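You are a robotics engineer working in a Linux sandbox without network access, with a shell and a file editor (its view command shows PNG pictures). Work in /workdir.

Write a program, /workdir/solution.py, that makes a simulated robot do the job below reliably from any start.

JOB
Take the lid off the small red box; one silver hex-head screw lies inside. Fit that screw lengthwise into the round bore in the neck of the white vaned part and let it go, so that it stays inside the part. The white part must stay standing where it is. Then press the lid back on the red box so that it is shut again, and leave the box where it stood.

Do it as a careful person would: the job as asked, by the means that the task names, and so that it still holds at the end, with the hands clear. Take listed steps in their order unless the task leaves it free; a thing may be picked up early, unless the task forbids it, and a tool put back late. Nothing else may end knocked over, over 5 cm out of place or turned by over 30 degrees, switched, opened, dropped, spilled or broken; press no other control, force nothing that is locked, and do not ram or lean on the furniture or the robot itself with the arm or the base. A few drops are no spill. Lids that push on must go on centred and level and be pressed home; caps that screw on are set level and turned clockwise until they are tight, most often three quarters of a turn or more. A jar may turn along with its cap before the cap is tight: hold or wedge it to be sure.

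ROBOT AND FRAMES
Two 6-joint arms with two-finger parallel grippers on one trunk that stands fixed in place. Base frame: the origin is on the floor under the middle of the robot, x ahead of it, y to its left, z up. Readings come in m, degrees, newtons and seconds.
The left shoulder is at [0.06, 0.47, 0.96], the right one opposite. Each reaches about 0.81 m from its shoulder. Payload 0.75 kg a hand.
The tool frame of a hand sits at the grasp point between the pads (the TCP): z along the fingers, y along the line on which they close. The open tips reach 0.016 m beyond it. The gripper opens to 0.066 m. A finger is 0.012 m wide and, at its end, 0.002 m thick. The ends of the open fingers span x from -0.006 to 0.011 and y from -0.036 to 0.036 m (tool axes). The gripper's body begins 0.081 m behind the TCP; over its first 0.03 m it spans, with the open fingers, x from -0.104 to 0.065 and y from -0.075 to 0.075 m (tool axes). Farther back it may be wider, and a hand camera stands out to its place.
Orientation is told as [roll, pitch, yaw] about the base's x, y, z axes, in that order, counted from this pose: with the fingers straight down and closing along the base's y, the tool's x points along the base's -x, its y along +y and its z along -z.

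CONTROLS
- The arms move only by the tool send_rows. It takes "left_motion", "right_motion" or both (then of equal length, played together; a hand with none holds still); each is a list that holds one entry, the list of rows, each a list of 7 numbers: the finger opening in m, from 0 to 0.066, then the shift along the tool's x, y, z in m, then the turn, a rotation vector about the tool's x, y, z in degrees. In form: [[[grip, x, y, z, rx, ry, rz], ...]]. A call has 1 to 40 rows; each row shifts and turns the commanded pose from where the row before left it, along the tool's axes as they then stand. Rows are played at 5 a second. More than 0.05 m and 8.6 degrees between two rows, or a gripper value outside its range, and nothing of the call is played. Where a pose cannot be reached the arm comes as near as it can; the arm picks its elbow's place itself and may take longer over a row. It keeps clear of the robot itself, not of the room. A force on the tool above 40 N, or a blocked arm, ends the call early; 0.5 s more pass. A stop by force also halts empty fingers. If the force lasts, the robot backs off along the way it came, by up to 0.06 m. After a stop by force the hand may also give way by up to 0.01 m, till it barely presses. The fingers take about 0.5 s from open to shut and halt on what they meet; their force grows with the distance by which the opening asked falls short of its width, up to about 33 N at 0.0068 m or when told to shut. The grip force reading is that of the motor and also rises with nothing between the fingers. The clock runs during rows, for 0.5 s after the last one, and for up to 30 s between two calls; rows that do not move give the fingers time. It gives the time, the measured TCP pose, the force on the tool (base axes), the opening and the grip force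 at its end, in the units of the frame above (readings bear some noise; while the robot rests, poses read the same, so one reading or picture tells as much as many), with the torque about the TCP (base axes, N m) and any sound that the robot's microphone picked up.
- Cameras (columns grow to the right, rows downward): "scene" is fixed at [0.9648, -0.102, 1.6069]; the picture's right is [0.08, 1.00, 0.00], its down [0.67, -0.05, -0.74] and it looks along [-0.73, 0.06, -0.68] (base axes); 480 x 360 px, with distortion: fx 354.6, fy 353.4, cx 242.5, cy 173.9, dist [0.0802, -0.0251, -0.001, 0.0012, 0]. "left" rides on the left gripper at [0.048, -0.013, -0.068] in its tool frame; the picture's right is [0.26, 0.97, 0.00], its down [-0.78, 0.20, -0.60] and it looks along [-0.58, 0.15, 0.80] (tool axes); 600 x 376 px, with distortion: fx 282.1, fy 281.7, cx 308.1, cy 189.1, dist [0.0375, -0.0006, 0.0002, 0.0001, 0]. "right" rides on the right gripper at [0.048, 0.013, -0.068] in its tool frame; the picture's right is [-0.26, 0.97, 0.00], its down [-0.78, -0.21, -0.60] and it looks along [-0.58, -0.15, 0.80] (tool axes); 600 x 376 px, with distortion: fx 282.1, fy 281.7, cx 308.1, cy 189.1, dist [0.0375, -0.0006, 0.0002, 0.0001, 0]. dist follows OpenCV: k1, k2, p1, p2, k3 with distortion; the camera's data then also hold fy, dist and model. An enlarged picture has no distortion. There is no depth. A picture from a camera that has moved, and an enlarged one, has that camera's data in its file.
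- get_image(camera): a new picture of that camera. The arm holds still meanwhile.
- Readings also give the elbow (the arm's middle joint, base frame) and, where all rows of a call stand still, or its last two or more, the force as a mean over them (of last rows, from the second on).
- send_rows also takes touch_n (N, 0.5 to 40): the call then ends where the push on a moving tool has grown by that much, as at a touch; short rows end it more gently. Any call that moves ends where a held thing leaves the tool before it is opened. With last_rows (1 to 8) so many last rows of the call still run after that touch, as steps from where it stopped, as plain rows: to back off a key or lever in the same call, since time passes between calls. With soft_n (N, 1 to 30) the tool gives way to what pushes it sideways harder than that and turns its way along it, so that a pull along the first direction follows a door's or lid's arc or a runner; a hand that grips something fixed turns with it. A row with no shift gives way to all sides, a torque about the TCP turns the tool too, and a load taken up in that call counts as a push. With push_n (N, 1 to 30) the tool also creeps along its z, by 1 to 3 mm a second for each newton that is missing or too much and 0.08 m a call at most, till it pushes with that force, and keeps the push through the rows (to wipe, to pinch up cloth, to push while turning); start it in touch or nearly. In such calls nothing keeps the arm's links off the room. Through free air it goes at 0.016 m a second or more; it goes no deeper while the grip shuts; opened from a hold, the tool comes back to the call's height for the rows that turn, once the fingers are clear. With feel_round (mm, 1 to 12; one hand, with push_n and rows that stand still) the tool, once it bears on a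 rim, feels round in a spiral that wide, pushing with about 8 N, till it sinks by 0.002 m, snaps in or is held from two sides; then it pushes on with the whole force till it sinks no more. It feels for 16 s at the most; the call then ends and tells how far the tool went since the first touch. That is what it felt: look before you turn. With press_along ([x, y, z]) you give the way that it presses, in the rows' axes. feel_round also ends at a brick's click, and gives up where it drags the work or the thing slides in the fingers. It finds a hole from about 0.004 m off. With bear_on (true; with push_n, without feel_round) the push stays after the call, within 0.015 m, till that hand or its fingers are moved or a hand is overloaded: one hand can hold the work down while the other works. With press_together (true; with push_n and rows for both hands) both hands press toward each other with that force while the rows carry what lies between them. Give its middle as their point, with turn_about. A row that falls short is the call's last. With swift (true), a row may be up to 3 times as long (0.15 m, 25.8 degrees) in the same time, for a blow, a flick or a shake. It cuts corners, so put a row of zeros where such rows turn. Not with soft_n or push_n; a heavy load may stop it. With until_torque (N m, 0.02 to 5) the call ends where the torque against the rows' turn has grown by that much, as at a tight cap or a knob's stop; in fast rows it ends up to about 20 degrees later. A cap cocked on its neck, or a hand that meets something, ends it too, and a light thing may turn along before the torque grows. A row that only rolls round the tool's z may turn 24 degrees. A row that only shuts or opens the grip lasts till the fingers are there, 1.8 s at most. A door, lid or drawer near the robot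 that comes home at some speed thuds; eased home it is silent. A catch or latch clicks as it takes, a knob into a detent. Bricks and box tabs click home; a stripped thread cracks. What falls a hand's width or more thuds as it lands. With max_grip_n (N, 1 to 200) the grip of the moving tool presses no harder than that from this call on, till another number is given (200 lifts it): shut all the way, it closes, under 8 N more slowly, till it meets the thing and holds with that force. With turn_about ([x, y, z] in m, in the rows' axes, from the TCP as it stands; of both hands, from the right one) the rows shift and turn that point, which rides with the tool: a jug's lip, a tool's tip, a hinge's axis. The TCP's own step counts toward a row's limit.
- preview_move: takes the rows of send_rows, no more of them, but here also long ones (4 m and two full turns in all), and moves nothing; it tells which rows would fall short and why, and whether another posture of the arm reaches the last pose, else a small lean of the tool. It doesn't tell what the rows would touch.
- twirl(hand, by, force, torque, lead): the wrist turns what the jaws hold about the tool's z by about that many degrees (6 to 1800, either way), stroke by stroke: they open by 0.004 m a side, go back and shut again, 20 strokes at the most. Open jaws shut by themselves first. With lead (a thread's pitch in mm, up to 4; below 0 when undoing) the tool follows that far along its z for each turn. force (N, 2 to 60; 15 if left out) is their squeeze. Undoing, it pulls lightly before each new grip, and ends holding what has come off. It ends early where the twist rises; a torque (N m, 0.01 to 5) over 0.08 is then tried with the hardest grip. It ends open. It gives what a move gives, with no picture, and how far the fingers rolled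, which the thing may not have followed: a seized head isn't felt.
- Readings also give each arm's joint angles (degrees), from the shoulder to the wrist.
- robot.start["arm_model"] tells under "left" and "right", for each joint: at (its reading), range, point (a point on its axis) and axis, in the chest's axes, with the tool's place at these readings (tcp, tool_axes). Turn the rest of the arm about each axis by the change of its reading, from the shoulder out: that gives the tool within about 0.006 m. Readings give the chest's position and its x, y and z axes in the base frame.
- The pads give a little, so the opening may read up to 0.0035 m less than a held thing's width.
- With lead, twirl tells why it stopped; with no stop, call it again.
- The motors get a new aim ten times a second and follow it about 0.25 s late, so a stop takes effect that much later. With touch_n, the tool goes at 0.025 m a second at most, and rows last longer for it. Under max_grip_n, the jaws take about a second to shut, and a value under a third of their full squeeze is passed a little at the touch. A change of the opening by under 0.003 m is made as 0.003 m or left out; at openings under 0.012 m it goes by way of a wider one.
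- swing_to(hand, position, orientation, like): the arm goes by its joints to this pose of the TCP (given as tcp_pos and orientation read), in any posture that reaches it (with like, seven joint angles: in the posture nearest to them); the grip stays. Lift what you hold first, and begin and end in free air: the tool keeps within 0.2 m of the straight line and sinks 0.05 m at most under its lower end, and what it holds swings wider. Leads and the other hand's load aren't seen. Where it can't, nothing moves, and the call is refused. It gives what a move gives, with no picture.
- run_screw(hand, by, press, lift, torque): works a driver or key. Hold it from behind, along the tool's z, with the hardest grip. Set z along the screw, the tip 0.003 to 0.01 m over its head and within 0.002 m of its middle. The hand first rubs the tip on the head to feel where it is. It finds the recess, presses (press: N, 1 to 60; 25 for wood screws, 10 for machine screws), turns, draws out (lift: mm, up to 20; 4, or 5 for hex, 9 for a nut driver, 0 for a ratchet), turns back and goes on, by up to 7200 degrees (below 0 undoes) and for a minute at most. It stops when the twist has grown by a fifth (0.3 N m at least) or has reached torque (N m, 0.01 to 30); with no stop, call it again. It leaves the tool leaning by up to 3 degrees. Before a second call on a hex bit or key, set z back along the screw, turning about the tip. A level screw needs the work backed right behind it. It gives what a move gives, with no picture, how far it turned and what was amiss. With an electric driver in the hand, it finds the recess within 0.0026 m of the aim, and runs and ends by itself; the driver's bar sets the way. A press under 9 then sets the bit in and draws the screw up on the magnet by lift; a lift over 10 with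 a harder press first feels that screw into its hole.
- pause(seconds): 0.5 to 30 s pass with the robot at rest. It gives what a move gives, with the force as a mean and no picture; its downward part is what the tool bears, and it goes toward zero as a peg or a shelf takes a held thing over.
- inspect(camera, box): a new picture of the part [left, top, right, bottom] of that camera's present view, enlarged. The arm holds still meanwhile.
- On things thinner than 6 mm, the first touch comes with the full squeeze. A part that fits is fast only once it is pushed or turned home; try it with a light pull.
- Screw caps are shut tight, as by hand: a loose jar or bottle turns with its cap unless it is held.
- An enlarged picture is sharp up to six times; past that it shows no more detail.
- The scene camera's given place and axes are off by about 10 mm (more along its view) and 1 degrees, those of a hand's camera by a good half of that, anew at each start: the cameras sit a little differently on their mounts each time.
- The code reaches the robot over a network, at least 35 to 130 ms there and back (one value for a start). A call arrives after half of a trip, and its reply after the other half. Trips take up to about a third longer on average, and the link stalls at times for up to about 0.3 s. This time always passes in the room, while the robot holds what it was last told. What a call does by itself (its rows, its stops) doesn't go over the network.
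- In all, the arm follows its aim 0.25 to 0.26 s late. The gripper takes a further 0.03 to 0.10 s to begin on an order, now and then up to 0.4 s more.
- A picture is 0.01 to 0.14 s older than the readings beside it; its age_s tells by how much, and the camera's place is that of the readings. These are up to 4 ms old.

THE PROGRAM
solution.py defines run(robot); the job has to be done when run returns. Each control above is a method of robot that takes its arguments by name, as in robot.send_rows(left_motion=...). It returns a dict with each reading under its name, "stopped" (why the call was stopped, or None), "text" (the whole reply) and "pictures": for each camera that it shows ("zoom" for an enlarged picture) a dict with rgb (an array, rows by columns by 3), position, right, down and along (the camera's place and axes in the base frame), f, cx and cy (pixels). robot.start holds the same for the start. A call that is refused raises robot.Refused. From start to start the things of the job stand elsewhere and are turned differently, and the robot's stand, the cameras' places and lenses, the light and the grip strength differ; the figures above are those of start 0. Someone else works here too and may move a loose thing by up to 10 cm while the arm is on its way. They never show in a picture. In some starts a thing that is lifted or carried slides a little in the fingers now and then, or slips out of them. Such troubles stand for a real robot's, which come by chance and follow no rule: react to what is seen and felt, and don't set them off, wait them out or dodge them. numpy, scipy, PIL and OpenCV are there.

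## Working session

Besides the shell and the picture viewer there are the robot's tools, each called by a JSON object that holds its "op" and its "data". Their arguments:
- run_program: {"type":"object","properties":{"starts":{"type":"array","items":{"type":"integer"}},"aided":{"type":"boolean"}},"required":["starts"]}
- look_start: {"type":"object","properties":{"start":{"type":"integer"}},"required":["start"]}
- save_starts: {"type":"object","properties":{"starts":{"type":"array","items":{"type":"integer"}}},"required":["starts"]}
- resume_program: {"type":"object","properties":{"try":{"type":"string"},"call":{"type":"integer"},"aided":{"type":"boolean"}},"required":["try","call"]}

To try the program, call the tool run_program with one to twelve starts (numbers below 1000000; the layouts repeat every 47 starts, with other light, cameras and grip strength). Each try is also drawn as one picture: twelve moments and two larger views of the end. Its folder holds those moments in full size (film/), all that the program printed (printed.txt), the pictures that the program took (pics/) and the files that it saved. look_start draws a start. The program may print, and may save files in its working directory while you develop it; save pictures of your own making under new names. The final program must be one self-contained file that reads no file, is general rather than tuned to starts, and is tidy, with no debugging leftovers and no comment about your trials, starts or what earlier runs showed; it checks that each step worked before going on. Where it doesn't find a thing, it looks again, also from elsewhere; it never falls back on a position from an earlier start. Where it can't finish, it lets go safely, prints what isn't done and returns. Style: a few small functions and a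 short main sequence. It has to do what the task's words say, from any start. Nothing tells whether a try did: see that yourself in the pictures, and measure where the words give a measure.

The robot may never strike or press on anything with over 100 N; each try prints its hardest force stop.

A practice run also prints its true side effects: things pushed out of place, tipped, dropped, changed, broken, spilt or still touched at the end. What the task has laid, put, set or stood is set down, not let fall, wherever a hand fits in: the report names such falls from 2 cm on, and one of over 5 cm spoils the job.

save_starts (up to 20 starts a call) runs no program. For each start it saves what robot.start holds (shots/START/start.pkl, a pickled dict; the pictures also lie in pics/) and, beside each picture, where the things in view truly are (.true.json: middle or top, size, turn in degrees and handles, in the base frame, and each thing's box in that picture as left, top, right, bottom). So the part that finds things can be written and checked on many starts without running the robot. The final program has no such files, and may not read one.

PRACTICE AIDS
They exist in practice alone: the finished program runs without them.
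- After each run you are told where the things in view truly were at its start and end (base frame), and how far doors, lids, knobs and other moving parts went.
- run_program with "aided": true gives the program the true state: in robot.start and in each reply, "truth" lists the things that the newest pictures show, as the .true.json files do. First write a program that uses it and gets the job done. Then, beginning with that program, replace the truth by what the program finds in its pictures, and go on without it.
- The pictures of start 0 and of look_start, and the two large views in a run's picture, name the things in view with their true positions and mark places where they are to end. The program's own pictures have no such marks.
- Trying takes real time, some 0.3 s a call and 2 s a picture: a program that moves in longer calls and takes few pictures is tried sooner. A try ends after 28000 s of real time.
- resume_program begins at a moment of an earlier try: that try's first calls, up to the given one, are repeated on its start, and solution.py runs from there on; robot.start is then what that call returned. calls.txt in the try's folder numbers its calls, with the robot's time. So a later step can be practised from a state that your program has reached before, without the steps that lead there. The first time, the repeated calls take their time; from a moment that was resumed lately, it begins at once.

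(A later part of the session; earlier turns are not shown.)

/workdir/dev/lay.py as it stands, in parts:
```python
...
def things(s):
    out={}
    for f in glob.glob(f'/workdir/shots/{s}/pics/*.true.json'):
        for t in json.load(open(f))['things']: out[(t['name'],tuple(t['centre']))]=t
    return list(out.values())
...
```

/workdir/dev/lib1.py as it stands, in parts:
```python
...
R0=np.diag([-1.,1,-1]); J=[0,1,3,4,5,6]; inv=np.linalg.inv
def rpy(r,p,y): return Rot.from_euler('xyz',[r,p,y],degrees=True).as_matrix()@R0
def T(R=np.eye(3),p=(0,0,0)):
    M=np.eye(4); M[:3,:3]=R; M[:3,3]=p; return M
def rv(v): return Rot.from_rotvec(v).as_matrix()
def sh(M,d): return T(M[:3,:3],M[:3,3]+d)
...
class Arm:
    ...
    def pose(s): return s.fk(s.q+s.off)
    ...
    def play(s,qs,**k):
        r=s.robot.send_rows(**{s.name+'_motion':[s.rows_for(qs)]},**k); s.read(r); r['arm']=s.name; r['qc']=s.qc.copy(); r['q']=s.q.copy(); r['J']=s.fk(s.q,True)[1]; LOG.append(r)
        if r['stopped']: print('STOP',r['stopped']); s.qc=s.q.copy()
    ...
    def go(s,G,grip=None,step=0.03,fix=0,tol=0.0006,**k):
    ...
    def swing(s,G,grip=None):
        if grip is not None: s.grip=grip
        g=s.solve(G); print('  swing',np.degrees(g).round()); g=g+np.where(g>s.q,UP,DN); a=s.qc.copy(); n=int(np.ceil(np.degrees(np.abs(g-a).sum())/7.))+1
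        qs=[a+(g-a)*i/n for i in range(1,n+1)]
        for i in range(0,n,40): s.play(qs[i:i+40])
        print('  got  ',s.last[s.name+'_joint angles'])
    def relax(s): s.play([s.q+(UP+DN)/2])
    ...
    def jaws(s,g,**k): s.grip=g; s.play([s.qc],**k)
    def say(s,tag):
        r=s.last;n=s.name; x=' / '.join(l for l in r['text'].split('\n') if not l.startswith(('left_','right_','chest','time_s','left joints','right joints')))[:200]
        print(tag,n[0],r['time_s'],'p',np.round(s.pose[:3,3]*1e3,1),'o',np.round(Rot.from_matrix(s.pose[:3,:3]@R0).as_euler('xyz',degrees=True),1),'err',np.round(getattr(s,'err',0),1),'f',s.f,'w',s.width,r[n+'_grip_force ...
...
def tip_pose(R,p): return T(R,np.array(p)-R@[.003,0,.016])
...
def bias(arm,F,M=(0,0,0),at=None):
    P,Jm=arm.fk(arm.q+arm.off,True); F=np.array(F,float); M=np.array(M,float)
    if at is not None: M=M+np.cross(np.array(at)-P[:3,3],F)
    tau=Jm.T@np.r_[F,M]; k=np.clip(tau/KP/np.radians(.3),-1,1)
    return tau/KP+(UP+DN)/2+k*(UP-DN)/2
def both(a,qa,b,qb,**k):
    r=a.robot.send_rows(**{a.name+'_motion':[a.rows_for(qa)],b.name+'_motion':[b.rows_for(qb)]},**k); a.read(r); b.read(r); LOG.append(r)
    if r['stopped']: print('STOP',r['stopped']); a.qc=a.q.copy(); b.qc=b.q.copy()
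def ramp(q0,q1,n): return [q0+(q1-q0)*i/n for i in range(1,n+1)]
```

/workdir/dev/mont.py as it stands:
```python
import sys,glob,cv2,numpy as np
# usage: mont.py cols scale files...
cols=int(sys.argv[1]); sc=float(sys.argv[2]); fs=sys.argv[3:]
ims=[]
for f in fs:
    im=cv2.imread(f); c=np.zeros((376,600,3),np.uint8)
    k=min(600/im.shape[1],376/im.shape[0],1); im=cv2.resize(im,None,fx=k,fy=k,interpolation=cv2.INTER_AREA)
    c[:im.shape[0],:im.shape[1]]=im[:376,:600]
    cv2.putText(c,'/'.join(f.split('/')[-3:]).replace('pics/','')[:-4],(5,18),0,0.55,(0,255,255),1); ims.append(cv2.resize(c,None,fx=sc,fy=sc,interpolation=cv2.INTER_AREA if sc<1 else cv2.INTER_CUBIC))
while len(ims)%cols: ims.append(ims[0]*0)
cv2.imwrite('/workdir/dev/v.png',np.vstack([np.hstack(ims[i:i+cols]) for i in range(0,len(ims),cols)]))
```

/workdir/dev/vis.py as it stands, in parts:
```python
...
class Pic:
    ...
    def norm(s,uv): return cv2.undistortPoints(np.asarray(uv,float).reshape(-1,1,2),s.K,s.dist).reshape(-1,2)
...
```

View /workdir/dev/v.png

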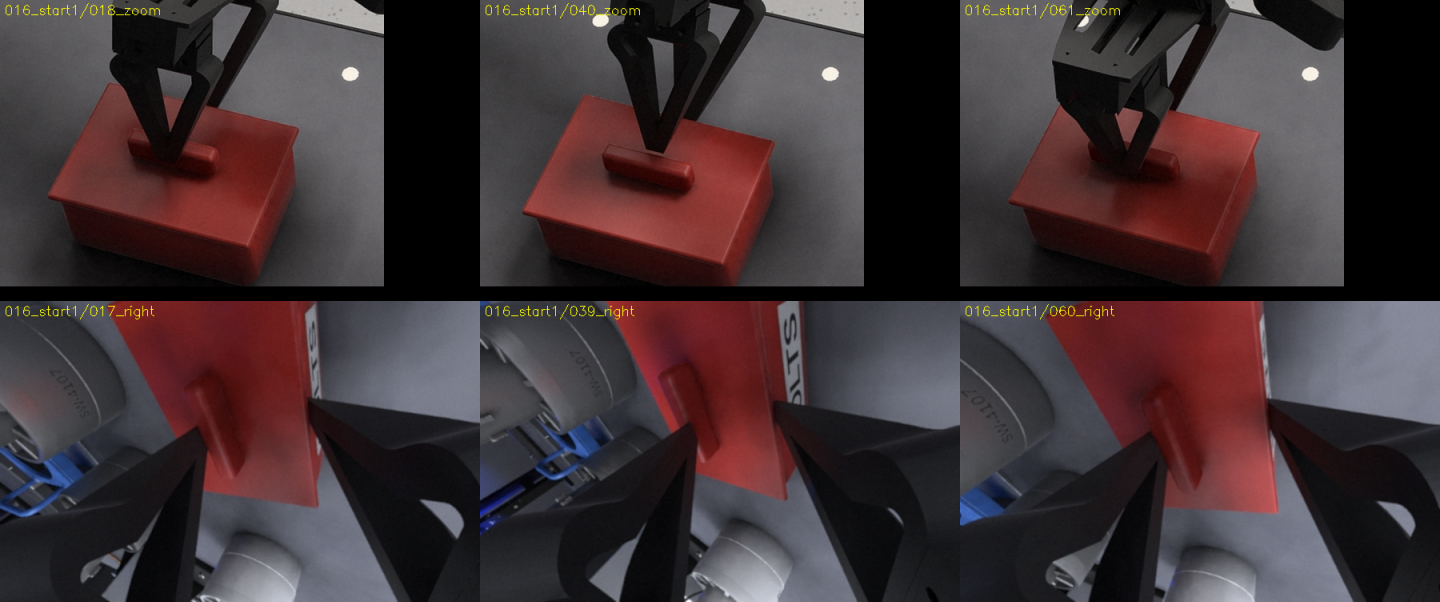

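```bash
cd /workdir; cat > dev/geo.py <<'E'
import numpy as np
from scipy.spatial import cKDTree
def block(lo,hi,step=.012):
    ax=[np.linspace(a,b,int(np.ceil((b-a)/step))+1) for a,b in zip(lo,hi)]
    P=np.stack(np.meshgrid(*ax,indexing='ij'),-1).reshape(-1,3)
    return P[(np.isclose(P,lo)|np.isclose(P,hi)).any(1)]
def tube(r,z0,z1):
    t=np.arange(12)*np.pi/6
    return np.array([[r*np.cos(a),r*np.sin(a),z] for z in np.arange(z0,z1,.015) for a in t])
BODY=np.vstack([block([-.02,-.075,-.098],[.02,.075,-.075]),block([-.105,-.025,-.137],[-.058,.025,-.093]),block([.042,-.03,-.092],[.065,.03,-.062]),tube(.038,-.23,-.09)])
def fingers(w):
    z=np.arange(.016,-.076,-.007); k=[-.075,-.047,-.03,-.01,.016]
    xs=[np.interp(z,k,v) for v in ([-.02,-.03,-.021,-.012,-.003],[.02,.03,.021,.014,.008])]
    ys=[np.interp(z,k,v)+w/2 for v in ([.007,.006,.004,.002,0],[.027,.027,.022,.013,.002])]
    return np.vstack([np.c_[x,s*y,z] for x in xs for y in ys for s in(1,-1)])
def hand(w): return np.vstack([fingers(w),BODY])
def cyl(P,c,r,top):
    d=np.c_[np.hypot(*(P[:,:2]-c[:2]).T)-r,P[:,2]-top]
    return np.linalg.norm(np.maximum(d,0),axis=1)+np.minimum(d.max(1),0)
def part(P,c): return np.minimum(cyl(P,c,.05,.87),cyl(P,c,.027,.94))
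def cuboid(P,c,h):
    d=np.abs(P-c)-h
    return np.linalg.norm(np.maximum(d,0),axis=1)+np.minimum(d.max(1),0)
E
cat > dev/p1.py <<'E'
import sys; sys.path.insert(0,'dev')
from geo import *; from lay import things; from lib1 import *
ap=lambda M,P:P@M[:3,:3].T+M[:3,3]
def reach(M,sg): return np.linalg.norm(M[:3,3]-.2*M[:3,2]-[.06,.47*sg,.96])
Hs=hand(0);Ha=hand(.01)
for s in [3,7,25,33,42,45,22,43,19,12,34,13,1,17,27,24,31,28,41,0,2,5]:
    th=things(s); c=[np.array(t['centre']) for t in th if t['name']=='parts box'][0]; c[2]=.78
    obs=[np.array(t['centre']) for t in th if t['name'] in('calibration master','swirler casting')]
    sg=1 if c[1]>0 else -1
    res=[]
    for ya in (90,-90):
      for la in (0,15,30):
        A=tip_pose(rv([np.radians(-la*sg),0,0])@rpy(0,0,ya),c+[0,0,.051])
        if reach(A,sg)>.595: continue
        PA=ap(A,Ha); ca=min(part(PA,o).min() for o in obs); tr=cKDTree(PA)
        for az in (0,15,30,40,50):
          for lean in (40,50,60,70):
            for roll in range(-180,180,30):
              for dy in (0,.015):
                B=tip_pose(rpy(0,-lean,az*sg)@rv([0,0,np.radians(roll)]),c+[-.0375,-sg*dy,.030])
                if reach(B,-sg)>.595: continue
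                P=ap(B,Hs); cl=[P[:,2].min()-.78,min(part(P,o).min() for o in obs),tr.query(P,distance_upper_bound=.05)[0].min(),ca,cuboid(P,c+[0,0,.0465],[.0395,.057,.0015]).min()*5]
                res.append((round(min(min(cl),.02)*1e3-az*.1-dy*100-la*.1-abs(roll)*.01,1),ya,la,az,lean,roll,dy,np.round(np.array(cl)*1e3)))
    res.sort(key=lambda r:-r[0]); print(s,c[:2],res[0] if res else None)
E
time python3 dev/p1.py
```

```text
3 [ 0.48  -0.289] None
7 [ 0.43  -0.253] (np.float64(-8.1), 90, 0, 50, 70, 0, 0.015, array([ -2.,  82.,  33., 100.,   0.]))
25 [ 0.38  -0.237] (np.float64(1.8), 90, 0, 40, 60, -120, 0.015, array([ 9., 40., 29., 68.,  8.]))
33 [ 0.43  -0.234] (np.float64(-1.7), 90, 0, 50, 60, 90, 0.015, array([ 11.,  43.,  11., 100.,   6.]))
42 [ 0.43  -0.223] (np.float64(1.8), 90, 0, 40, 60, -120, 0.015, array([ 9., 12., 29., 26.,  8.]))
45 [ 0.43 -0.22] (np.float64(1.8), 90, 0, 40, 60, -120, 0.015, array([  9.,  31.,  29., 119.,   8.]))
22 [ 0.43  -0.214] (np.float64(3.3), 90, 0, 40, 60, -120, 0, array([  9., 136.,  22.,  86.,   8.]))
43 [ 0.43  -0.172] (np.float64(3.6), -90, 0, 30, 60, -120, 0.015, array([ 9.,  9., 29., 37., 23.]))
19 [ 0.43  -0.167] (np.float64(8.3), 90, 0, 30, 60, 60, 0, array([ 12., 115.,  13.,  84.,  23.]))
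12 [ 0.48 -0.15] (np.float64(8.3), 90, 0, 30, 60, 60, 0, array([12., 33., 13., 42., 23.]))
34 [ 0.43  -0.141] (np.float64(9.1), 90, 15, 15, 60, 0, 0, array([ 15., 148.,  12.,  77.,  12.]))
13 [ 0.43  -0.134] (np.float64(9.1), 90, 15, 15, 60, 0, 0, array([ 15., 164.,  12.,  75.,  12.]))
1 [ 0.38 -0.11] (np.float64(12.8), 90, 30, 0, 50, -90, 0.015, array([ 28., 150.,  20.,  68.,  18.]))
17 [ 0.43  -0.092] (np.float64(12.8), 90, 30, 0, 50, -90, 0.015, array([28., 68., 20., 78., 18.]))
27 [ 0.545 -0.05 ] (np.float64(12.8), 90, 30, 0, 50, -90, 0.015, array([ 28.,  40.,  20., 173.,  18.]))
24 [ 0.43  -0.004] (np.float64(12.8), 90, 30, 0, 50, -90, 0.015, array([ 28., 108.,  20.,  83.,  18.]))
31 [0.48  0.027] (np.float64(10.8), -90, 30, 0, 60, 0, 0, array([15., 70., 16., 14., 21.]))
28 [0.43  0.035] (np.float64(12.8), 90, 30, 0, 50, -90, 0.015, array([ 28., 170.,  23.,  39.,  18.]))
41 [0.43  0.052] (np.float64(9.8), 90, 0, 0, 60, -60, 0.015, array([12., 24., 16., 32., 20.]))
0 [0.43  0.073] (np.float64(12.8), 90, 30, 0, 50, -90, 0.015, array([ 28., 120.,  23.,  56.,  18.]))
2 [0.43 0.11] (np.float64(9.1), -90, 15, 15, 60, 0, 0, array([ 15., 106.,  12.,  24.,  12.]))
5 [0.43  0.116] (np.float64(12.8), -90, 30, 0, 50, 90, 0.015, array([28., 97., 20., 44., 18.]))
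real	0m16.883s
user	0m16.830s
sys	0m0.093s
```

```bash
cd /workdir; cat > dev/e13.py <<'E'
def heard(r): return [l for l in r['text'].split('\n') if 'heard' in l]
def tru(robot,cam):
    r=robot.get_image(camera=cam); d={x['name']:x for x in r['truth']}
    f=lambda n:(np.round(np.array(d[n]['centre'])*1e3).astype(int).tolist(),d[n]['yaw'],d[n]['tilt']) if n in d else None
    print('      box',f('parts box'),'lid',f('parts box lid')); return d
def brief(tag,*arms): print(tag,*[(a.name[0],np.round(a.pose[:3,3]*1e3,1).tolist(),a.f.tolist()) for a in arms],heard(arms[0].last))
def run(robot):
    a=Arm(robot,'right',[.68,.68,-.32,-2.25,0,0]); b=Arm(robot,'left',[1.16,-.15,.66,-2.29,-1.24,-.37])
    c=np.array([.38,-.11,.78]); Ra=rpy(0,0,90)
    Rb=rpy(0,-60,-30)@rv([0,0,np.radians(60)]); n=np.array([1.,0,0]); C=c+[-.0375,0,.030]; H=tip_pose(Rb,C-.001*n)
    b.swing(sh(H,[-.04,.04,.08]),grip=0); b.go(sh(H,[-.02,.01,0]))
    G=tip_pose(Ra,c+[0,0,.051])
    a.go(sh(G,[0,0,.04]),grip=.04,fix=1)
    a.go(G,step=.01,fix=2); a.relax(); a.jaws(0); a.say('shut')
    for trial in range(3):
        b.go(H,step=.005); b.say('at'); tru(robot,'right'); robot.get_image(camera='scene')
        qa,qb=a.q.copy(),b.q.copy(); z=np.array([0,0,1.])
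        for N,V in ((3,0),(6,0),(9,0),(9,2),(9,4),(11,6),(13,8),(15,10),(18,13)):
            both(a,ramp(a.qc,qa+bias(a,-N*n+V*z,at=C),2),b,ramp(b.qc,qb+bias(b,N*n-V*z,at=C),2)); brief((N,V),a,b); tru(robot,'right')
            if 'pop' in a.last['text']: break
        else: return
        both(a,ramp(a.qc,qa,2),b,ramp(b.qc,qb,2)); tru(robot,'right')
        a.go(sh(a.pose,[0,0,.015]),step=.01); b.go(sh(H,[-.02,.01,0])); d=tru(robot,'right')
        e=np.array(d['parts box']['centre'])-d['parts box lid']['centre']+[0,0,.033]
        a.go(sh(a.pose,e+[0,0,.003]),fix=2); brief('over',a); tru(robot,'right'); q=a.q.copy()
        for F in (2,5,8,11,15,20,25):
            a.play([q+bias(a,[0,0,-F])]*2); brief(F,a); tru(robot,'right')
            if heard(a.last): break
        a.play([a.q.copy()]); P=a.pose
        a.go(sh(P,[0,0,.006])); brief('lift',a); tru(robot,'right'); a.go(P,fix=1); a.relax()
E
cat dev/lib1.py dev/e13.py > solution.py
```

```text
(no output)
```

{"op": "run_program", "data": {"starts": [1], "aided": true}}

```text
start 1: the program ran to its end; ended at 54 s after 73 calls; force stops 0; side effects: red box was pushed out of place; red box is still touched; red box/cap is still touched; picture: runs/017_start1/film.png
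truly, at the start (base frame, m): parts box middle [0.38, -0.11, 0.802], turned -90.0 degrees; calibration master middle [0.433, 0.131, 0.86], turned 160.0 degrees; parts box lid middle [0.38, -0.11, 0.835], turned -90.0 degrees; wing nut middle [0.32, 0.24, 0.79], turned -90.0 degrees; swirler casting middle [0.56, -0.135, 0.86], turned 170.0 degrees; swirler casting middle [0.57, 0.005, 0.86], turned -170.0 degrees
truly, at the end (base frame, m): parts box middle [0.379, -0.109, 0.816], turned -93.0 degrees; calibration master middle [0.433, 0.131, 0.86], turned 160.0 degrees; parts box lid middle [0.366, -0.108, 0.846], turned -90.0 degrees; swirler casting middle [0.56, -0.135, 0.86], turned 170.0 degrees; swirler casting middle [0.57, 0.005, 0.86], turned -170.0 degrees; wing nut middle [0.32, 0.24, 0.79], turned -90.0 degrees; blue component rack middle [0.735, -0.185, 0.83], turned -90.0 degrees; swirler casting middle [0.735, -0.308, 0.864], turned 180.0 degrees
-111, 837], -90.0, 1)
2 ('r', [385.1, -108.0, 849.9], [1.4, 2.2, 5.3]) []
      box ([384, -111, 802], -93.0, 0) lid ([384, -111, 837], -90.0, 1)
5 ('r', [384.8, -108.2, 849.2], [-8.2, -8.3, 9.1]) []
      box ([384, -111, 802], -93.0, 0) lid ([384, -111, 836], -90.0, 1)
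8 ('r', [384.7, -108.3, 849.0], [-0.8, -0.5, 12.6]) []
      box ([384, -111, 802], -93.0, 0) lid ([384, -111, 836], -90.0, 1)
11 ('r', [384.5, -108.3, 848.2], [-4.0, -4.5, 14.1]) ['heard: snap']
      box ([384, -112, 802], -93.0, 0) lid ([384, -111, 835], -90.0, 0)
lift ('r', [384.6, -108.4, 851.2], [0.4, -1.7, -9.7]) []
      box ([384, -112, 805], -93.0, 0) lid ([384, -111, 838], -90.0, 0)
at l 43.8 p [ 329.2 -106.1  818.1] o [  56.5  -25.5 -103.8] err [ 0.3 -0.4 -1.2  0.1 -0.2  0.1] f [-5.9 19.2  5.7] w 0.0 20.5 
      box ([385, -111, 803], -93.0, 0) lid ([385, -111, 836], -90.0, 0)
(3, 0) ('r', [383.3, -109.7, 848.8], [-4.3, -8.3, -2.4]) ('l', [329.5, -106.0, 818.6], [-4.6, 3.2, -0.5]) []
      box ([383, -113, 803], -93.0, 0) lid ([383, -113, 836], -90.0, 0)
(6, 0) ('r', [383.0, -110.1, 848.9], [10.4, 2.3, 2.5]) ('l', [329.5, -105.5, 819.7], [-11.2, 15.3, 1.6]) []
      box ([382, -113, 803], -93.0, 0) lid ([382, -113, 836], -90.0, 1)
(9, 0) ('r', [382.7, -110.3, 848.7], [16.4, 5.8, 4.0]) ('l', [329.4, -105.7, 819.8], [-12.4, 5.1, -3.4]) []
      box ([382, -114, 803], -94.0, 0) lid ([382, -113, 836], -90.0, 0)
(9, 2) ('r', [382.0, -111.2, 848.7], [22.2, 11.5, 1.1]) ('l', [328.8, -105.8, 819.8], [-9.9, 0.1, 5.8]) []
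      box ([381, -114, 803], -94.0, 0) lid ([381, -114, 836], -91.0, 0)
(9, 4) ('r', [381.6, -111.8, 849.0], [19.7, 10.3, -5.4]) ('l', [328.7, -102.7, 812.0], [-8.9, -6.0, 4.8]) []
      box ([381, -115, 803], -94.0, 1) lid ([381, -115, 836], -91.0, 1)
(11, 6) ('r', [377.7, -109.9, 853.9], [13.7, 4.8, -4.3]) ('l', [331.3, -98.0, 805.6], [-8.6, -5.7, 3.7]) []
      box ([382, -113, 807], -94.0, 8) lid ([377, -113, 840], -91.0, 8)
(13, 8) ('r', [375.2, -108.6, 855.5], [18.8, 9.2, -2.6]) ('l', [332.4, -95.6, 802.3], [-11.8, -0.8, 6.8]) []
      box ([382, -112, 809], -94.0, 11) lid ([375, -111, 842], -91.0, 11)
(15, 10) ('r', [371.7, -107.5, 858.1], [12.8, 2.3, -3.1]) ('l', [333.0, -95.3, 802.2], [-13.7, 5.2, 12.2]) []
      box ([381, -111, 812], -94.0, 16) lid ([372, -110, 844], -90.0, 16)
(18, 13) ('r', [366.1, -105.5, 860.7], [12.0, 4.2, -2.1]) ('l', [333.5, -93.6, 801.6], [-15.8, 4.3, 14.3]) []
      box ([379, -109, 816], -93.0, 23) lid ([366, -108, 846], -90.0, 23)
```

```bash
cd /workdir; cut -c1-170 runs/017_start1/printed.txt | head -48
```

```text
  swing [ 79.  34.  92. -82.  43.  53.]
  got   [78.9, 33.7, 0.0, 92.0, -81.2, 43.2, 52.1]
shut r 17.9 p [ 379.7 -106.9  846.6] o [-0.   0.1 89.9] err [-0.2 -0.2 -0.1 -0.1  0.1 -0.1] f [-1.6 -1.6 -0.1] w 0.0088 26.1 
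at l 19.5 p [ 325.9 -106.9  818.7] o [  56.3  -25.6 -104.3] err [-3.  -1.2 -0.6  0.  -0.  -0.4] f [-8.1 18.6  6.7] w 0.0 20.1 
      box ([379, -110, 803], -90.0, 0) lid ([379, -110, 836], -90.0, 0)
(3, 0) ('r', [378.6, -108.4, 846.4], [8.0, 3.6, -0.5]) ('l', [324.9, -107.1, 819.2], [-6.8, 8.6, 1.7]) []
      box ([378, -111, 803], -90.0, 0) lid ([378, -111, 836], -90.0, 0)
(6, 0) ('r', [378.6, -108.6, 846.2], [12.8, 4.7, 2.9]) ('l', [325.0, -107.7, 820.2], [-8.6, 4.5, -0.1]) []
      box ([378, -112, 803], -90.0, 0) lid ([378, -111, 836], -90.0, 0)
(9, 0) ('r', [378.0, -108.8, 846.2], [15.0, 4.6, 4.1]) ('l', [324.5, -107.7, 820.5], [-14.0, 11.6, -0.6]) []
      box ([377, -112, 803], -91.0, 0) lid ([377, -112, 836], -91.0, 0)
(9, 2) ('r', [376.8, -109.5, 846.7], [12.9, 1.3, -0.4]) ('l', [323.6, -107.8, 820.0], [-13.8, 11.2, 7.6]) []
      box ([377, -113, 803], -91.0, 1) lid ([376, -113, 836], -91.0, 1)
(9, 4) ('r', [376.1, -110.3, 847.4], [14.6, 3.7, -4.3]) ('l', [323.5, -105.7, 813.7], [-9.9, -2.5, 3.9]) []
      box ([376, -113, 803], -91.0, 1) lid ([375, -113, 836], -91.0, 1)
(11, 6) ('r', [374.0, -109.9, 850.0], [11.4, 0.3, -7.9]) ('l', [324.5, -101.6, 808.3], [-11.9, -6.2, 5.2]) []
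      box ([377, -113, 806], -92.0, 6) lid ([373, -113, 839], -92.0, 5)
(13, 8) ('r', [372.1, -108.1, 853.2], [15.7, 5.6, -5.1]) ('l', [328.1, -97.9, 802.0], [-11.6, -0.4, 9.3]) []
      box ([378, -111, 809], -92.0, 11) lid ([372, -111, 842], -91.0, 11)
(15, 10) ('r', [368.6, -106.4, 855.6], [12.7, 3.5, -5.5]) ('l', [329.1, -96.2, 801.4], [-12.9, -5.0, 7.8]) []
      box ([377, -109, 812], -91.0, 16) lid ([368, -109, 844], -91.0, 16)
(18, 13) ('r', [363.7, -104.5, 858.1], [20.3, 10.8, -2.7]) ('l', [331.8, -94.6, 801.4], [-14.1, -12.3, 10.0]) ['heard: pop']
      box ([384, -111, 802], -93.0, 0) lid ([362, -107, 845], -91.0, 2)
      box ([386, -111, 802], -94.0, 0) lid ([377, -110, 835], -91.0, 0)
      box ([386, -111, 802], -94.0, 0) lid ([378, -109, 852], -91.0, 0)
over ('r', [385.5, -108.3, 849.9], [9.4, 9.7, -2.8]) []
      box ([385, -111, 802], -93.0, 0) lid ([384, -111, 837], -90.0, 1)
2 ('r', [385.1, -108.0, 849.9], [1.4, 2.2, 5.3]) []
      box ([384, -111, 802], -93.0, 0) lid ([384, -111, 837], -90.0, 1)
5 ('r', [384.8, -108.2, 849.2], [-8.2, -8.3, 9.1]) []
      box ([384, -111, 802], -93.0, 0) lid ([384, -111, 836], -90.0, 1)
8 ('r', [384.7, -108.3, 849.0], [-0.8, -0.5, 12.6]) []
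      box ([384, -111, 802], -93.0, 0) lid ([384, -111, 836], -90.0, 1)
11 ('r', [384.5, -108.3, 848.2], [-4.0, -4.5, 14.1]) ['heard: snap']
      box ([384, -112, 802], -93.0, 0) lid ([384, -111, 835], -90.0, 0)
lift ('r', [384.6, -108.4, 851.2], [0.4, -1.7, -9.7]) []
      box ([384, -112, 805], -93.0, 0) lid ([384, -111, 838], -90.0, 0)
at l 43.8 p [ 329.2 -106.1  818.1] o [  56.5  -25.5 -103.8] err [ 0.3 -0.4 -1.2  0.1 -0.2  0.1] f [-5.9 19.2  5.7] w 0.0 20.5 
      box ([385, -111, 803], -93.0, 0) lid ([385, -111, 836], -90.0, 0)
(3, 0) ('r', [383.3, -109.7, 848.8], [-4.3, -8.3, -2.4]) ('l', [329.5, -106.0, 818.6], [-4.6, 3.2, -0.5]) []
      box ([383, -113, 803], -93.0, 0) lid ([383, -113, 836], -90.0, 0)
(6, 0) ('r', [383.0, -110.1, 848.9], [10.4, 2.3, 2.5]) ('l', [329.5, -105.5, 819.7], [-11.2, 15.3, 1.6]) []
      box ([382, -113, 803], -93.0, 0) lid ([382, -113, 836], -90.0, 1)
(9, 0) ('r', [382.7, -110.3, 848.7], [16.4, 5.8, 4.0]) ('l', [329.4, -105.7, 819.8], [-12.4, 5.1, -3.4]) []
      box ([382, -114, 803], -94.0, 0) lid ([382, -113, 836], -90.0, 0)
(9, 2) ('r', [382.0, -111.2, 848.7], [22.2, 11.5, 1.1]) ('l', [328.8, -105.8, 819.8], [-9.9, 0.1, 5.8]) []
      box ([381, -114, 803], -94.0, 0) lid ([381, -114, 836], -91.0, 0)
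(9, 4) ('r', [381.6, -111.8, 849.0], [19.7, 10.3, -5.4]) ('l', [328.7, -102.7, 812.0], [-8.9, -6.0, 4.8]) []
```

View /workdir/runs/017_start1/film.png

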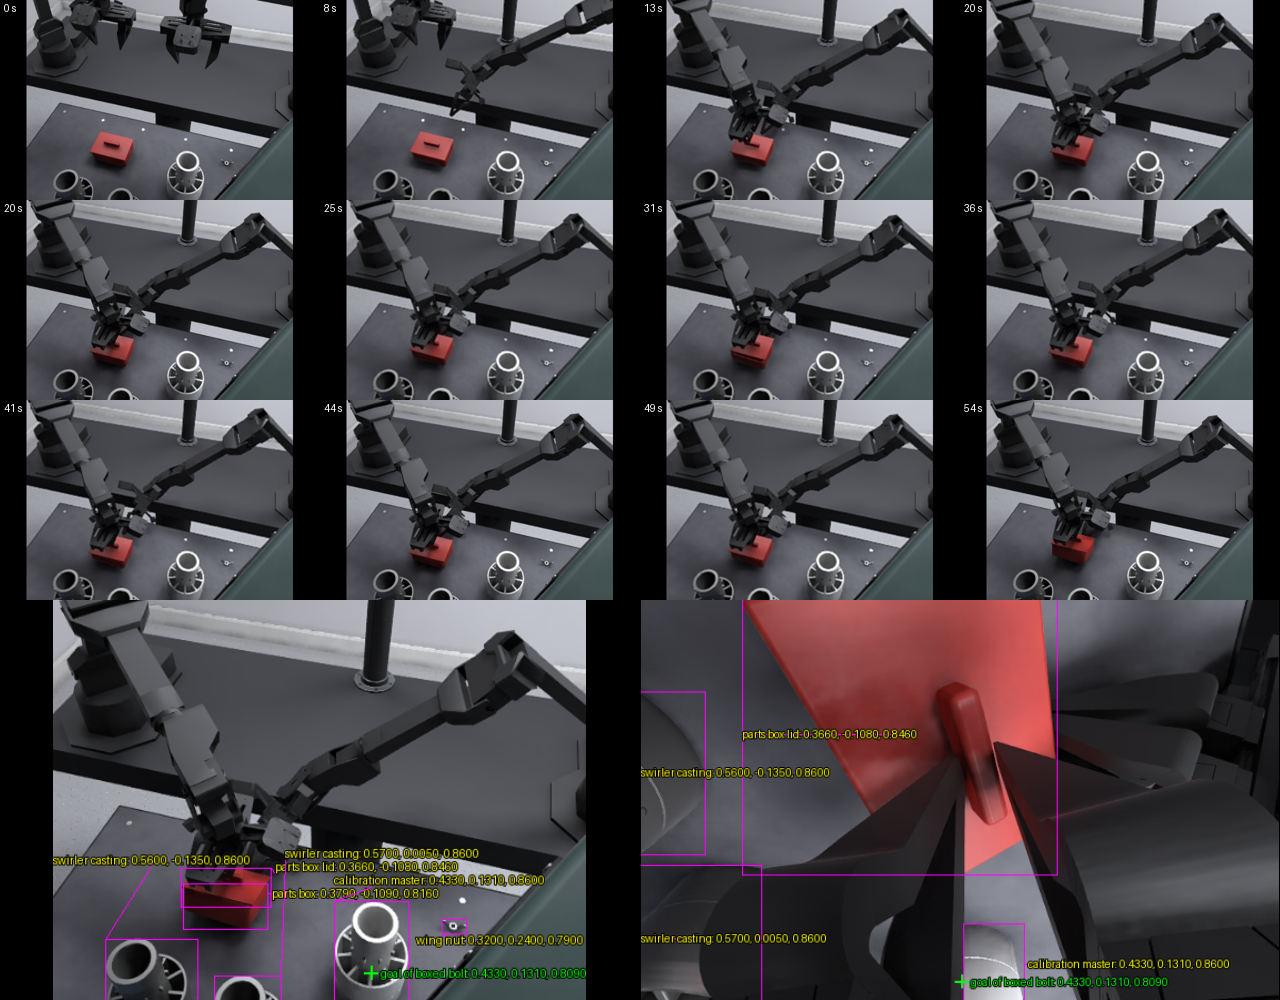

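```bash
cd /workdir; cut -c1-210 runs/015_start1/printed.txt | head -14; cat dev/e5.py | head -50; grep -n -B8 -A3 pop runs/009_start1/printed.txt | cut -c1-220; python3 dev/mont.py 2 1 runs/015_start1/pics/014_zoom.png runs/015_start1/pics/016_left.png runs/015_start1/pics/018_left.png runs/015_start1/pics/020_left.png
```

```text
  swing [ 56.  27. 109.  -5. -18. -29.]
  got   [55.9, 27.4, 0.0, 109.2, -5.6, -18.1, -29.2]
shut r 19.4 p [ 380.4 -109.7  843.9] o [ 0.   0.2 -0. ] err [ 0.4 -0.1 -0.5 -0.2  0.1  0.1] f [3.8 3.1 0. ] w 0.049 26.3 
at l 20.8 p [376.6 -40.1 823.2] o [  46.5  -46.  -114.8] err [ 4.6  4.5 -2.5  0.5  0.3  0.9] f [-8.7 20.5  5. ] w 0.0 20.3 
   TRUE ('box', [0.382, -0.111, 0.803], -90.0, 0) ('box lid', [0.382, -0.111, 0.836], -90.0, 0)
6 0
   r 21.8 p [ 384.4 -110.3  844.3] o [ 0.4 -0.2 -0.5] err 0 f [ -2.  -14.1  -3.6] w 0.049 26.5 heard: pop
   l 21.8 p [378.5 -41.2 824.9] o [  46.9  -46.2 -115. ] err 0 f [-5.4 16.6 -4. ] w 0.0 20.5 heard: pop
   TRUE ('box', [0.382, -0.113, 0.802], -90.0, 0) ('box lid', [0.384, -0.109, 0.836], -90.0, 1)
   TRUE ('box', [0.382, -0.113, 0.802], -90.0, 0) ('box lid', [0.382, -0.109, 0.836], -90.0, 0)
   TRUE ('box', [0.382, -0.113, 0.802], -90.0, 0) ('box lid', [0.381, -0.107, 0.867], -90.0, 0)
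  swing [57. 20. 68.  2. 93. -1.]
  got   [57.4, 19.7, 0.0, 68.1, 2.3, 92.7, -1.1]
[{'name': 'boxed bolt', 'centre': [0.383, -0.101, 0.793], 'size': [0.058, 0.02, 0.017], 'yaw': -90.0, 'tilt': 0, 'foot_top_z': [0.784, 0.801]}]
def run(robot):
    a=Arm(robot,'right',[.68,.68,-.32,-2.25,0,0]); b=Arm(robot,'left',[1.16,-.15,.66,-2.29,-1.24,-.37])
    c=np.array([.38,-.11,.78]); Ra=rpy(0,25,-90)
    a.go(T(rpy(0,0,0),c+[0,-.05,.25])); a.go(T(Ra,c+[0,-.05,.25]))
    G=tip_pose(Ra,c+[0,0.008,.0525])
    a.go(sh(G,[0,0,.04]),grip=.04,fix=3); a.say('above')
    a.go(G,step=.01,fix=3); a.say('down'); a.jaws(0); a.say('shut'); a.pic()
    Rb=rpy(0,-50,-45); d=np.array([0.707,-0.707,0]); G=tip_pose(Rb,c+[-.0375,.055,.015]+d*.026)
    b.go(sh(G,-d*.05+[0,0,.15])); b.go(sh(G,-d*.05),fix=3); b.say('pre')
    b.go(G,step=.01,fix=3); b.say('at'); where(robot,'left')
    b.jaws(0); b.say('close'); where(robot,'left')
    for i in range(6):
        a.nudge([0,0,.007],2); a.say('lift'); b.read(a.last); b.say('     '); where(robot,'left')
    where(robot); a.pic(); dump()
1-pre l 7.4 p [373.8 -22.4 818. ] o [  0.3 -59.4 -60.1] err [ 0.1  1.6 -2.5  0.5  0.1  0.2] f [ 4.  -5.9 -2.8] w 0.0 20.4 
2-above r 10.6 p [ 384.1 -109.3  885.8] o [0.2 0.1 0. ] err [ 1.1  0.7 -0.2  0.2  0.1  0. ] f [ -9.2 -11.1  -1.3] w 0.066 0.2 
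3-down r 13.5 p [ 384.1 -108.2  846.4] o [ 0.4  0.  -0.3] err [ 1.1  1.8  0.4  0.4  0.  -0.3] f [-3.7 -2.4 -5.9] w 0.066 0.1 
4-shut r 15.7 p [ 383.8 -107.5  846.8] o [ 0.5 -0.1 -0.2] err 0 f [3.7 3.6 1.4] w 0.049 25.9 
5-at l 17.7 p [378.8 -40.5 817.7] o [  0.4 -59.3 -59.5] err [ 5.   3.8 -2.9  0.7  0.2  0.8] f [-6.9 24.   7.7] w 0.0 20.9 
6-   TRUE ('box', [0.385, -0.111, 0.803], -91.0, 0) ('box lid', [0.385, -0.111, 0.835], -91.0, 0)
7-push l 18.5 p [381.8 -44.1 817.5] o [  0.2 -59.8 -59.1] err 0 f [-9.2 29.8  8.6] w 0.0 20.7 
8:    r 19.3 p [ 391.  -115.4  847.7] o [-0.2 -0.3 -1.1] err 0 f [ -6.5 -18.4   1.5] w 0.049 26.0 heard: pop
9-   TRUE ('box', [0.387, -0.115, 0.803], -91.0, 0) ('box lid', [0.387, -0.114, 0.837], -91.0, 0)
10-push l 20.1 p [383.6 -47.2 814.6] o [  0.3 -59.8 -58.8] err 0 f [-11.   31.7   8.9] w 0.0 20.5 
11-    r 20.9 p [ 392.2 -116.4  849.7] o [-0.8 -0.4 -1. ] err 0 f [-13.3 -28.8   2. ] w 0.049 25.7 
```

View /workdir/dev/v.png

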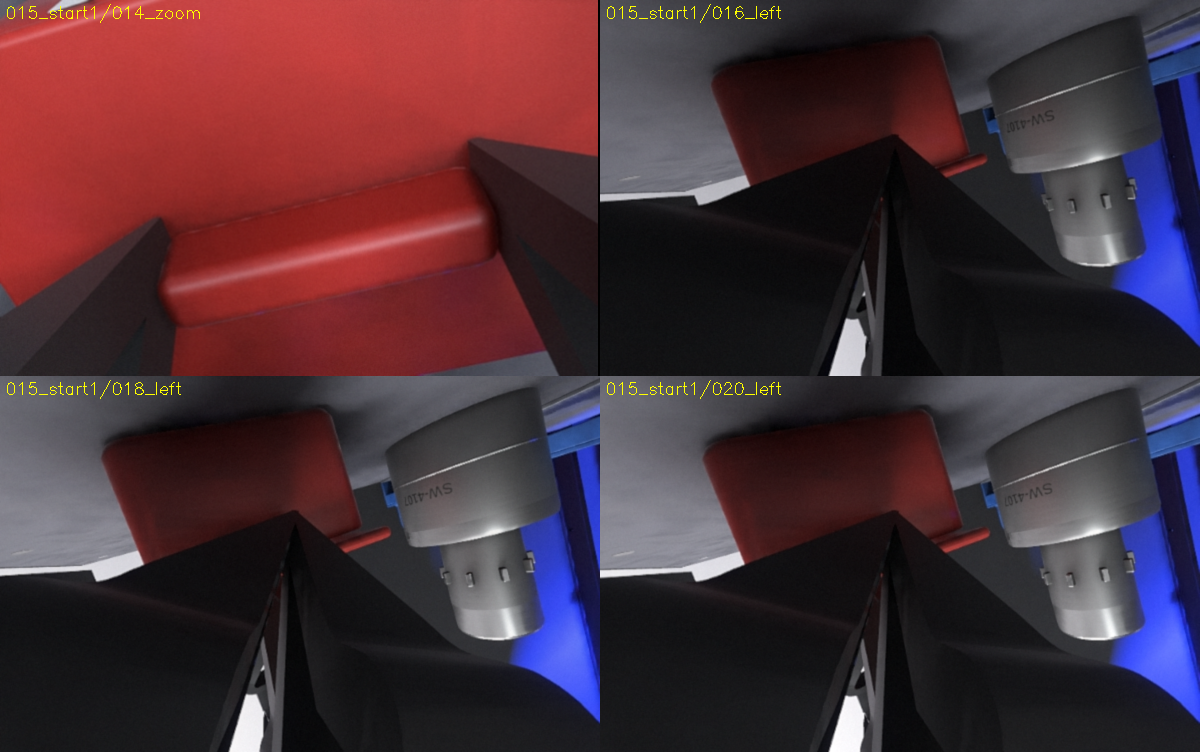

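```bash
cd /workdir; cat >> dev/lib1.py <<'E'
def heard(r): return [l[7:] for l in r['text'].split('\n') if 'heard' in l]
def tru(robot,cam,show=True):
    r=robot.get_image(camera=cam); d={x['name']:x for x in r['truth']}
    f=lambda n:(np.round(np.array(d[n]['centre'])*1e3).astype(int).tolist(),d[n]['yaw'],d[n]['tilt']) if n in d else None
    if show: print('      box',f('parts box'),'lid',f('parts box lid'),f('boxed bolt') or '')
    return d
def brief(tag,*arms): print(tag,*[(a.name[0],np.round(a.pose[:3,3]*1e3,1).tolist(),np.round(Rot.from_matrix(a.pose[:3,:3]@R0).as_euler('xyz',degrees=True),1).tolist() if a is arms[0] else '',a.f.tolist(),a.last[a.name+'_wrist_torque']) for a in arms],heard(arms[0].last))
E
cat > dev/e14.py <<'E'
def resnap(robot,a):
    a.play([a.q.copy()]); a.go(sh(a.pose,[0,0,.008]),step=.01); d=tru(robot,'right',0)
    e=np.array(d['parts box']['centre'])-d['parts box lid']['centre']+[0,0,.033]; dy=np.radians(d['parts box']['yaw']-d['parts box lid']['yaw'])
    P=a.pose; a.go(T(rv([0,0,dy])@P[:3,:3],P[:3,3]+e+[0,0,.002]),fix=2); q=a.q.copy()
    for F in (5,10,14,18,25):
        a.play([q+bias(a,[0,0,-F])]*2)
        if heard(a.last): break
    print('resnap',F,heard(a.last)); a.relax(); return tru(robot,'right')
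def run(robot):
    a=Arm(robot,'right',[.68,.68,-.32,-2.25,0,0]); b=Arm(robot,'left',[1.16,-.15,.66,-2.29,-1.24,-.37])
    c=np.array([.38,-.11,.78]); Ra=rpy(0,0,0)
    G=tip_pose(Ra,c+[0,0,.050])
    a.go(sh(G,[0,0,.04]),grip=.066,fix=1)
    a.go(G,step=.01,fix=2); a.relax(); a.jaws(0); a.say('shut'); q=a.q.copy()
    for P,M in ((10,0),(10,.3),(10,.6),(20,0),(20,-.4),(20,-.7),(20,-1.0),(25,.7),(25,1.2)):
        a.play([q+bias(a,[0,0,-P],[0,0,M])]*2); brief((P,M),a); tru(robot,'right')
        if 'pop' in a.last['text']: resnap(robot,a); break
    a.play([q]); a.go(sh(G,[0,0,.002]),fix=2); a.go(G,fix=1)
    Rb=rpy(0,-62,-70)@rv([0,0,np.radians(35)]); first=True
    for name,h,dx,steps in (('N',.030,0,[(N,0,0) for N in (4,8,12,16,20,24)]),('twist',.030,0,[(8,0,0),(10,0,2),(10,0,4),(12,0,6),(14,0,8),(16,0,10)]),('V',.030,0,[(8,0,0),(12,2,0),(12,4,0),(14,6,0),(16,8,0),(18,10,0),(20,12,0)]),('corner',.030,-.028,[(N,0,0) for N in (4,8,12,16,20,24)])):
        d=tru(robot,'right'); c=np.array(d['parts box']['centre']); c[2]=.78
        C=c+[dx,.055,h]; H=tip_pose(Rb,C+[0,.004,0])
        if first: b.swing(sh(H,[-.01,.03,.06]),grip=0); first=False
        b.go(sh(H,[0,.012,0]),fix=1); b.go(H,step=.005); a.relax(); b.relax(); print('---',name); brief('at',a,b)
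        qa,qb=a.q.copy(),b.q.copy()
        for N,V,X in steps:
            both(a,ramp(a.qc,qa+bias(a,[-X,N,V],at=C),2),b,ramp(b.qc,qb+bias(b,[X,-N,-V],at=C),2)); brief((N,V,X),a,b); tru(robot,'right')
            if 'pop' in a.last['text']: break
        p='pop' in a.last['text']
        both(a,ramp(a.qc,qa,2),b,ramp(b.qc,qb,2)); b.go(sh(H,[0,.02,0]))
        if p: resnap(robot,a)
E
cat dev/lib1.py dev/e14.py > solution.py
```

```text
(no output)
```

{"op": "run_program", "data": {"starts": [1], "aided": true}}

```text
start 1: the program ran to its end; ended at 85 s after 112 calls; force stops 1, the hardest at 40 N; side effects: red box tipped; red box was pushed out of place; picture: runs/018_start1/film.png
truly, at the start (base frame, m): parts box middle [0.38, -0.11, 0.802], turned -90.0 degrees; calibration master middle [0.433, 0.131, 0.86], turned 160.0 degrees; parts box lid middle [0.38, -0.11, 0.835], turned -90.0 degrees; wing nut middle [0.32, 0.24, 0.79], turned -90.0 degrees; swirler casting middle [0.56, -0.135, 0.86], turned 170.0 degrees; swirler casting middle [0.57, 0.005, 0.86], turned -170.0 degrees
truly, at the end (base frame, m): parts box middle [0.423, -0.122, 0.836], turned -57.0 degrees; calibration master middle [0.433, 0.131, 0.86], turned 160.0 degrees; parts box lid middle [0.406, -0.094, 0.838], turned -75.0 degrees; swirler casting middle [0.56, -0.135, 0.86], turned 170.0 degrees; swirler casting middle [0.57, 0.005, 0.86], turned -170.0 degrees; wing nut middle [0.32, 0.24, 0.79], turned -90.0 degrees; blue component rack middle [0.735, -0.185, 0.83], turned -90.0 degrees; swirler casting middle [0.735, -0.308, 0.864], turned 180.0 degrees
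, [370.8, -38.4, 796.5], '', [2.2, -2.2, -3.2], [0.08, -0.03, -0.1]) []
      box ([408, -98, 838], -71.0, 55) lid ([400, -72, 857], -73.0, 55) 
(18, 10, 0) ('r', [401.3, -82.1, 890.3], [9.7, -5.4, -3.6], [-0.5, -11.9, 9.9], [-1.0, 0.42, 0.3]) ('l', [368.0, -39.7, 796.4], '', [-1.5, 13.5, -6.1], [-0.46, -0.09, -0.17]) []
      box ([405, -93, 838], -71.0, 55) lid ([396, -68, 857], -73.0, 55) 
(20, 12, 0) ('r', [401.0, -80.4, 891.0], [9.9, -5.6, -3.5], [-8.5, -20.6, 3.9], [-0.96, 0.29, 0.24]) ('l', [367.3, -39.8, 795.7], '', [-0.6, 11.0, -4.7], [-0.49, -0.1, -0.1]) []
      box ([405, -92, 838], -70.0, 56) lid ([396, -67, 857], -72.0, 56) 
STOP stopped in row 1 (right hand): the held thing left the tool; the commanded pose is now the measured one
      box ([423, -122, 836], -57.0, 87) lid ([406, -94, 838], -75.0, 87) 
--- corner
at ('r', [391.8, -78.9, 877.7], [8.8, -4.1, -3.3], [-4.5, -6.1, -4.1], [0.25, -0.29, -0.03]) ('l', [390.0, -51.7, 822.3], '', [4.6, -5.0, -2.5], [0.25, 0.02, 0.01]) []
(4, 0, 0) ('r', [390.9, -70.7, 881.2], [10.3, -4.5, -3.3], [-0.6, -1.4, -4.4], [-0.32, 0.19, 0.12]) ('l', [385.7, -55.8, 824.1], '', [-3.9, 3.9, -4.5], [0.28, 0.09, 0.18]) []
      box ([423, -122, 836], -57.0, 87) lid ([406, -94, 838], -75.0, 87) 
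(8, 0, 0) ('r', [389.5, -62.8, 884.8], [11.5, -5.1, -3.1], [1.8, 1.9, -5.2], [-0.32, 0.21, 0.03]) ('l', [381.1, -62.0, 829.1], '', [0.4, 2.8, -7.8], [0.4, 0.03, 0.1]) []
      box ([423, -122, 836], -57.0, 87) lid ([406, -94, 838], -75.0, 87) 
(12, 0, 0) ('r', [389.3, -57.2, 890.3], [12.8, -5.5, -3.1], [6.0, 5.2, -4.7], [-0.16, 0.24, 0.09]) ('l', [379.0, -65.9, 836.1], '', [-1.8, 2.3, -7.9], [0.25, 0.09, 0.14]) []
      box ([423, -122, 836], -57.0, 87) lid ([406, -94, 838], -75.0, 87) 
(16, 0, 0) ('r', [391.2, -55.1, 894.7], [13.7, -6.2, -3.2], [9.6, 2.4, -1.5], [-0.54, 0.3, 0.1]) ('l', [381.4, -65.8, 838.4], '', [0.0, 11.5, -8.1], [-0.22, 0.03, -0.05]) []
      box ([423, -122, 836], -57.0, 87) lid ([406, -94, 838], -75.0, 87) 
(20, 0, 0) ('r', [393.2, -53.8, 896.7], [14.3, -6.6, -3.3], [5.3, -8.1, -1.2], [-0.51, 0.42, 0.17]) ('l', [383.5, -65.2, 840.1], '', [1.4, 14.9, -6.6], [-0.29, 0.01, 0.06]) []
      box ([423, -122, 836], -57.0, 87) lid ([406, -94, 838], -75.0, 87) 
(24, 0, 0) ('r', [394.7, -53.5, 898.4], [14.7, -6.8, -3.4], [-0.3, -18.9, -2.4], [-0.64, 0.6, 0.15]) ('l', [385.3, -65.2, 841.7], '', [2.2, 18.0, -6.9], [-0.38, -0.01, 0.03]) []
      box ([423, -122, 836], -57.0, 87) lid ([406, -94, 838], -75.0, 87)
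```

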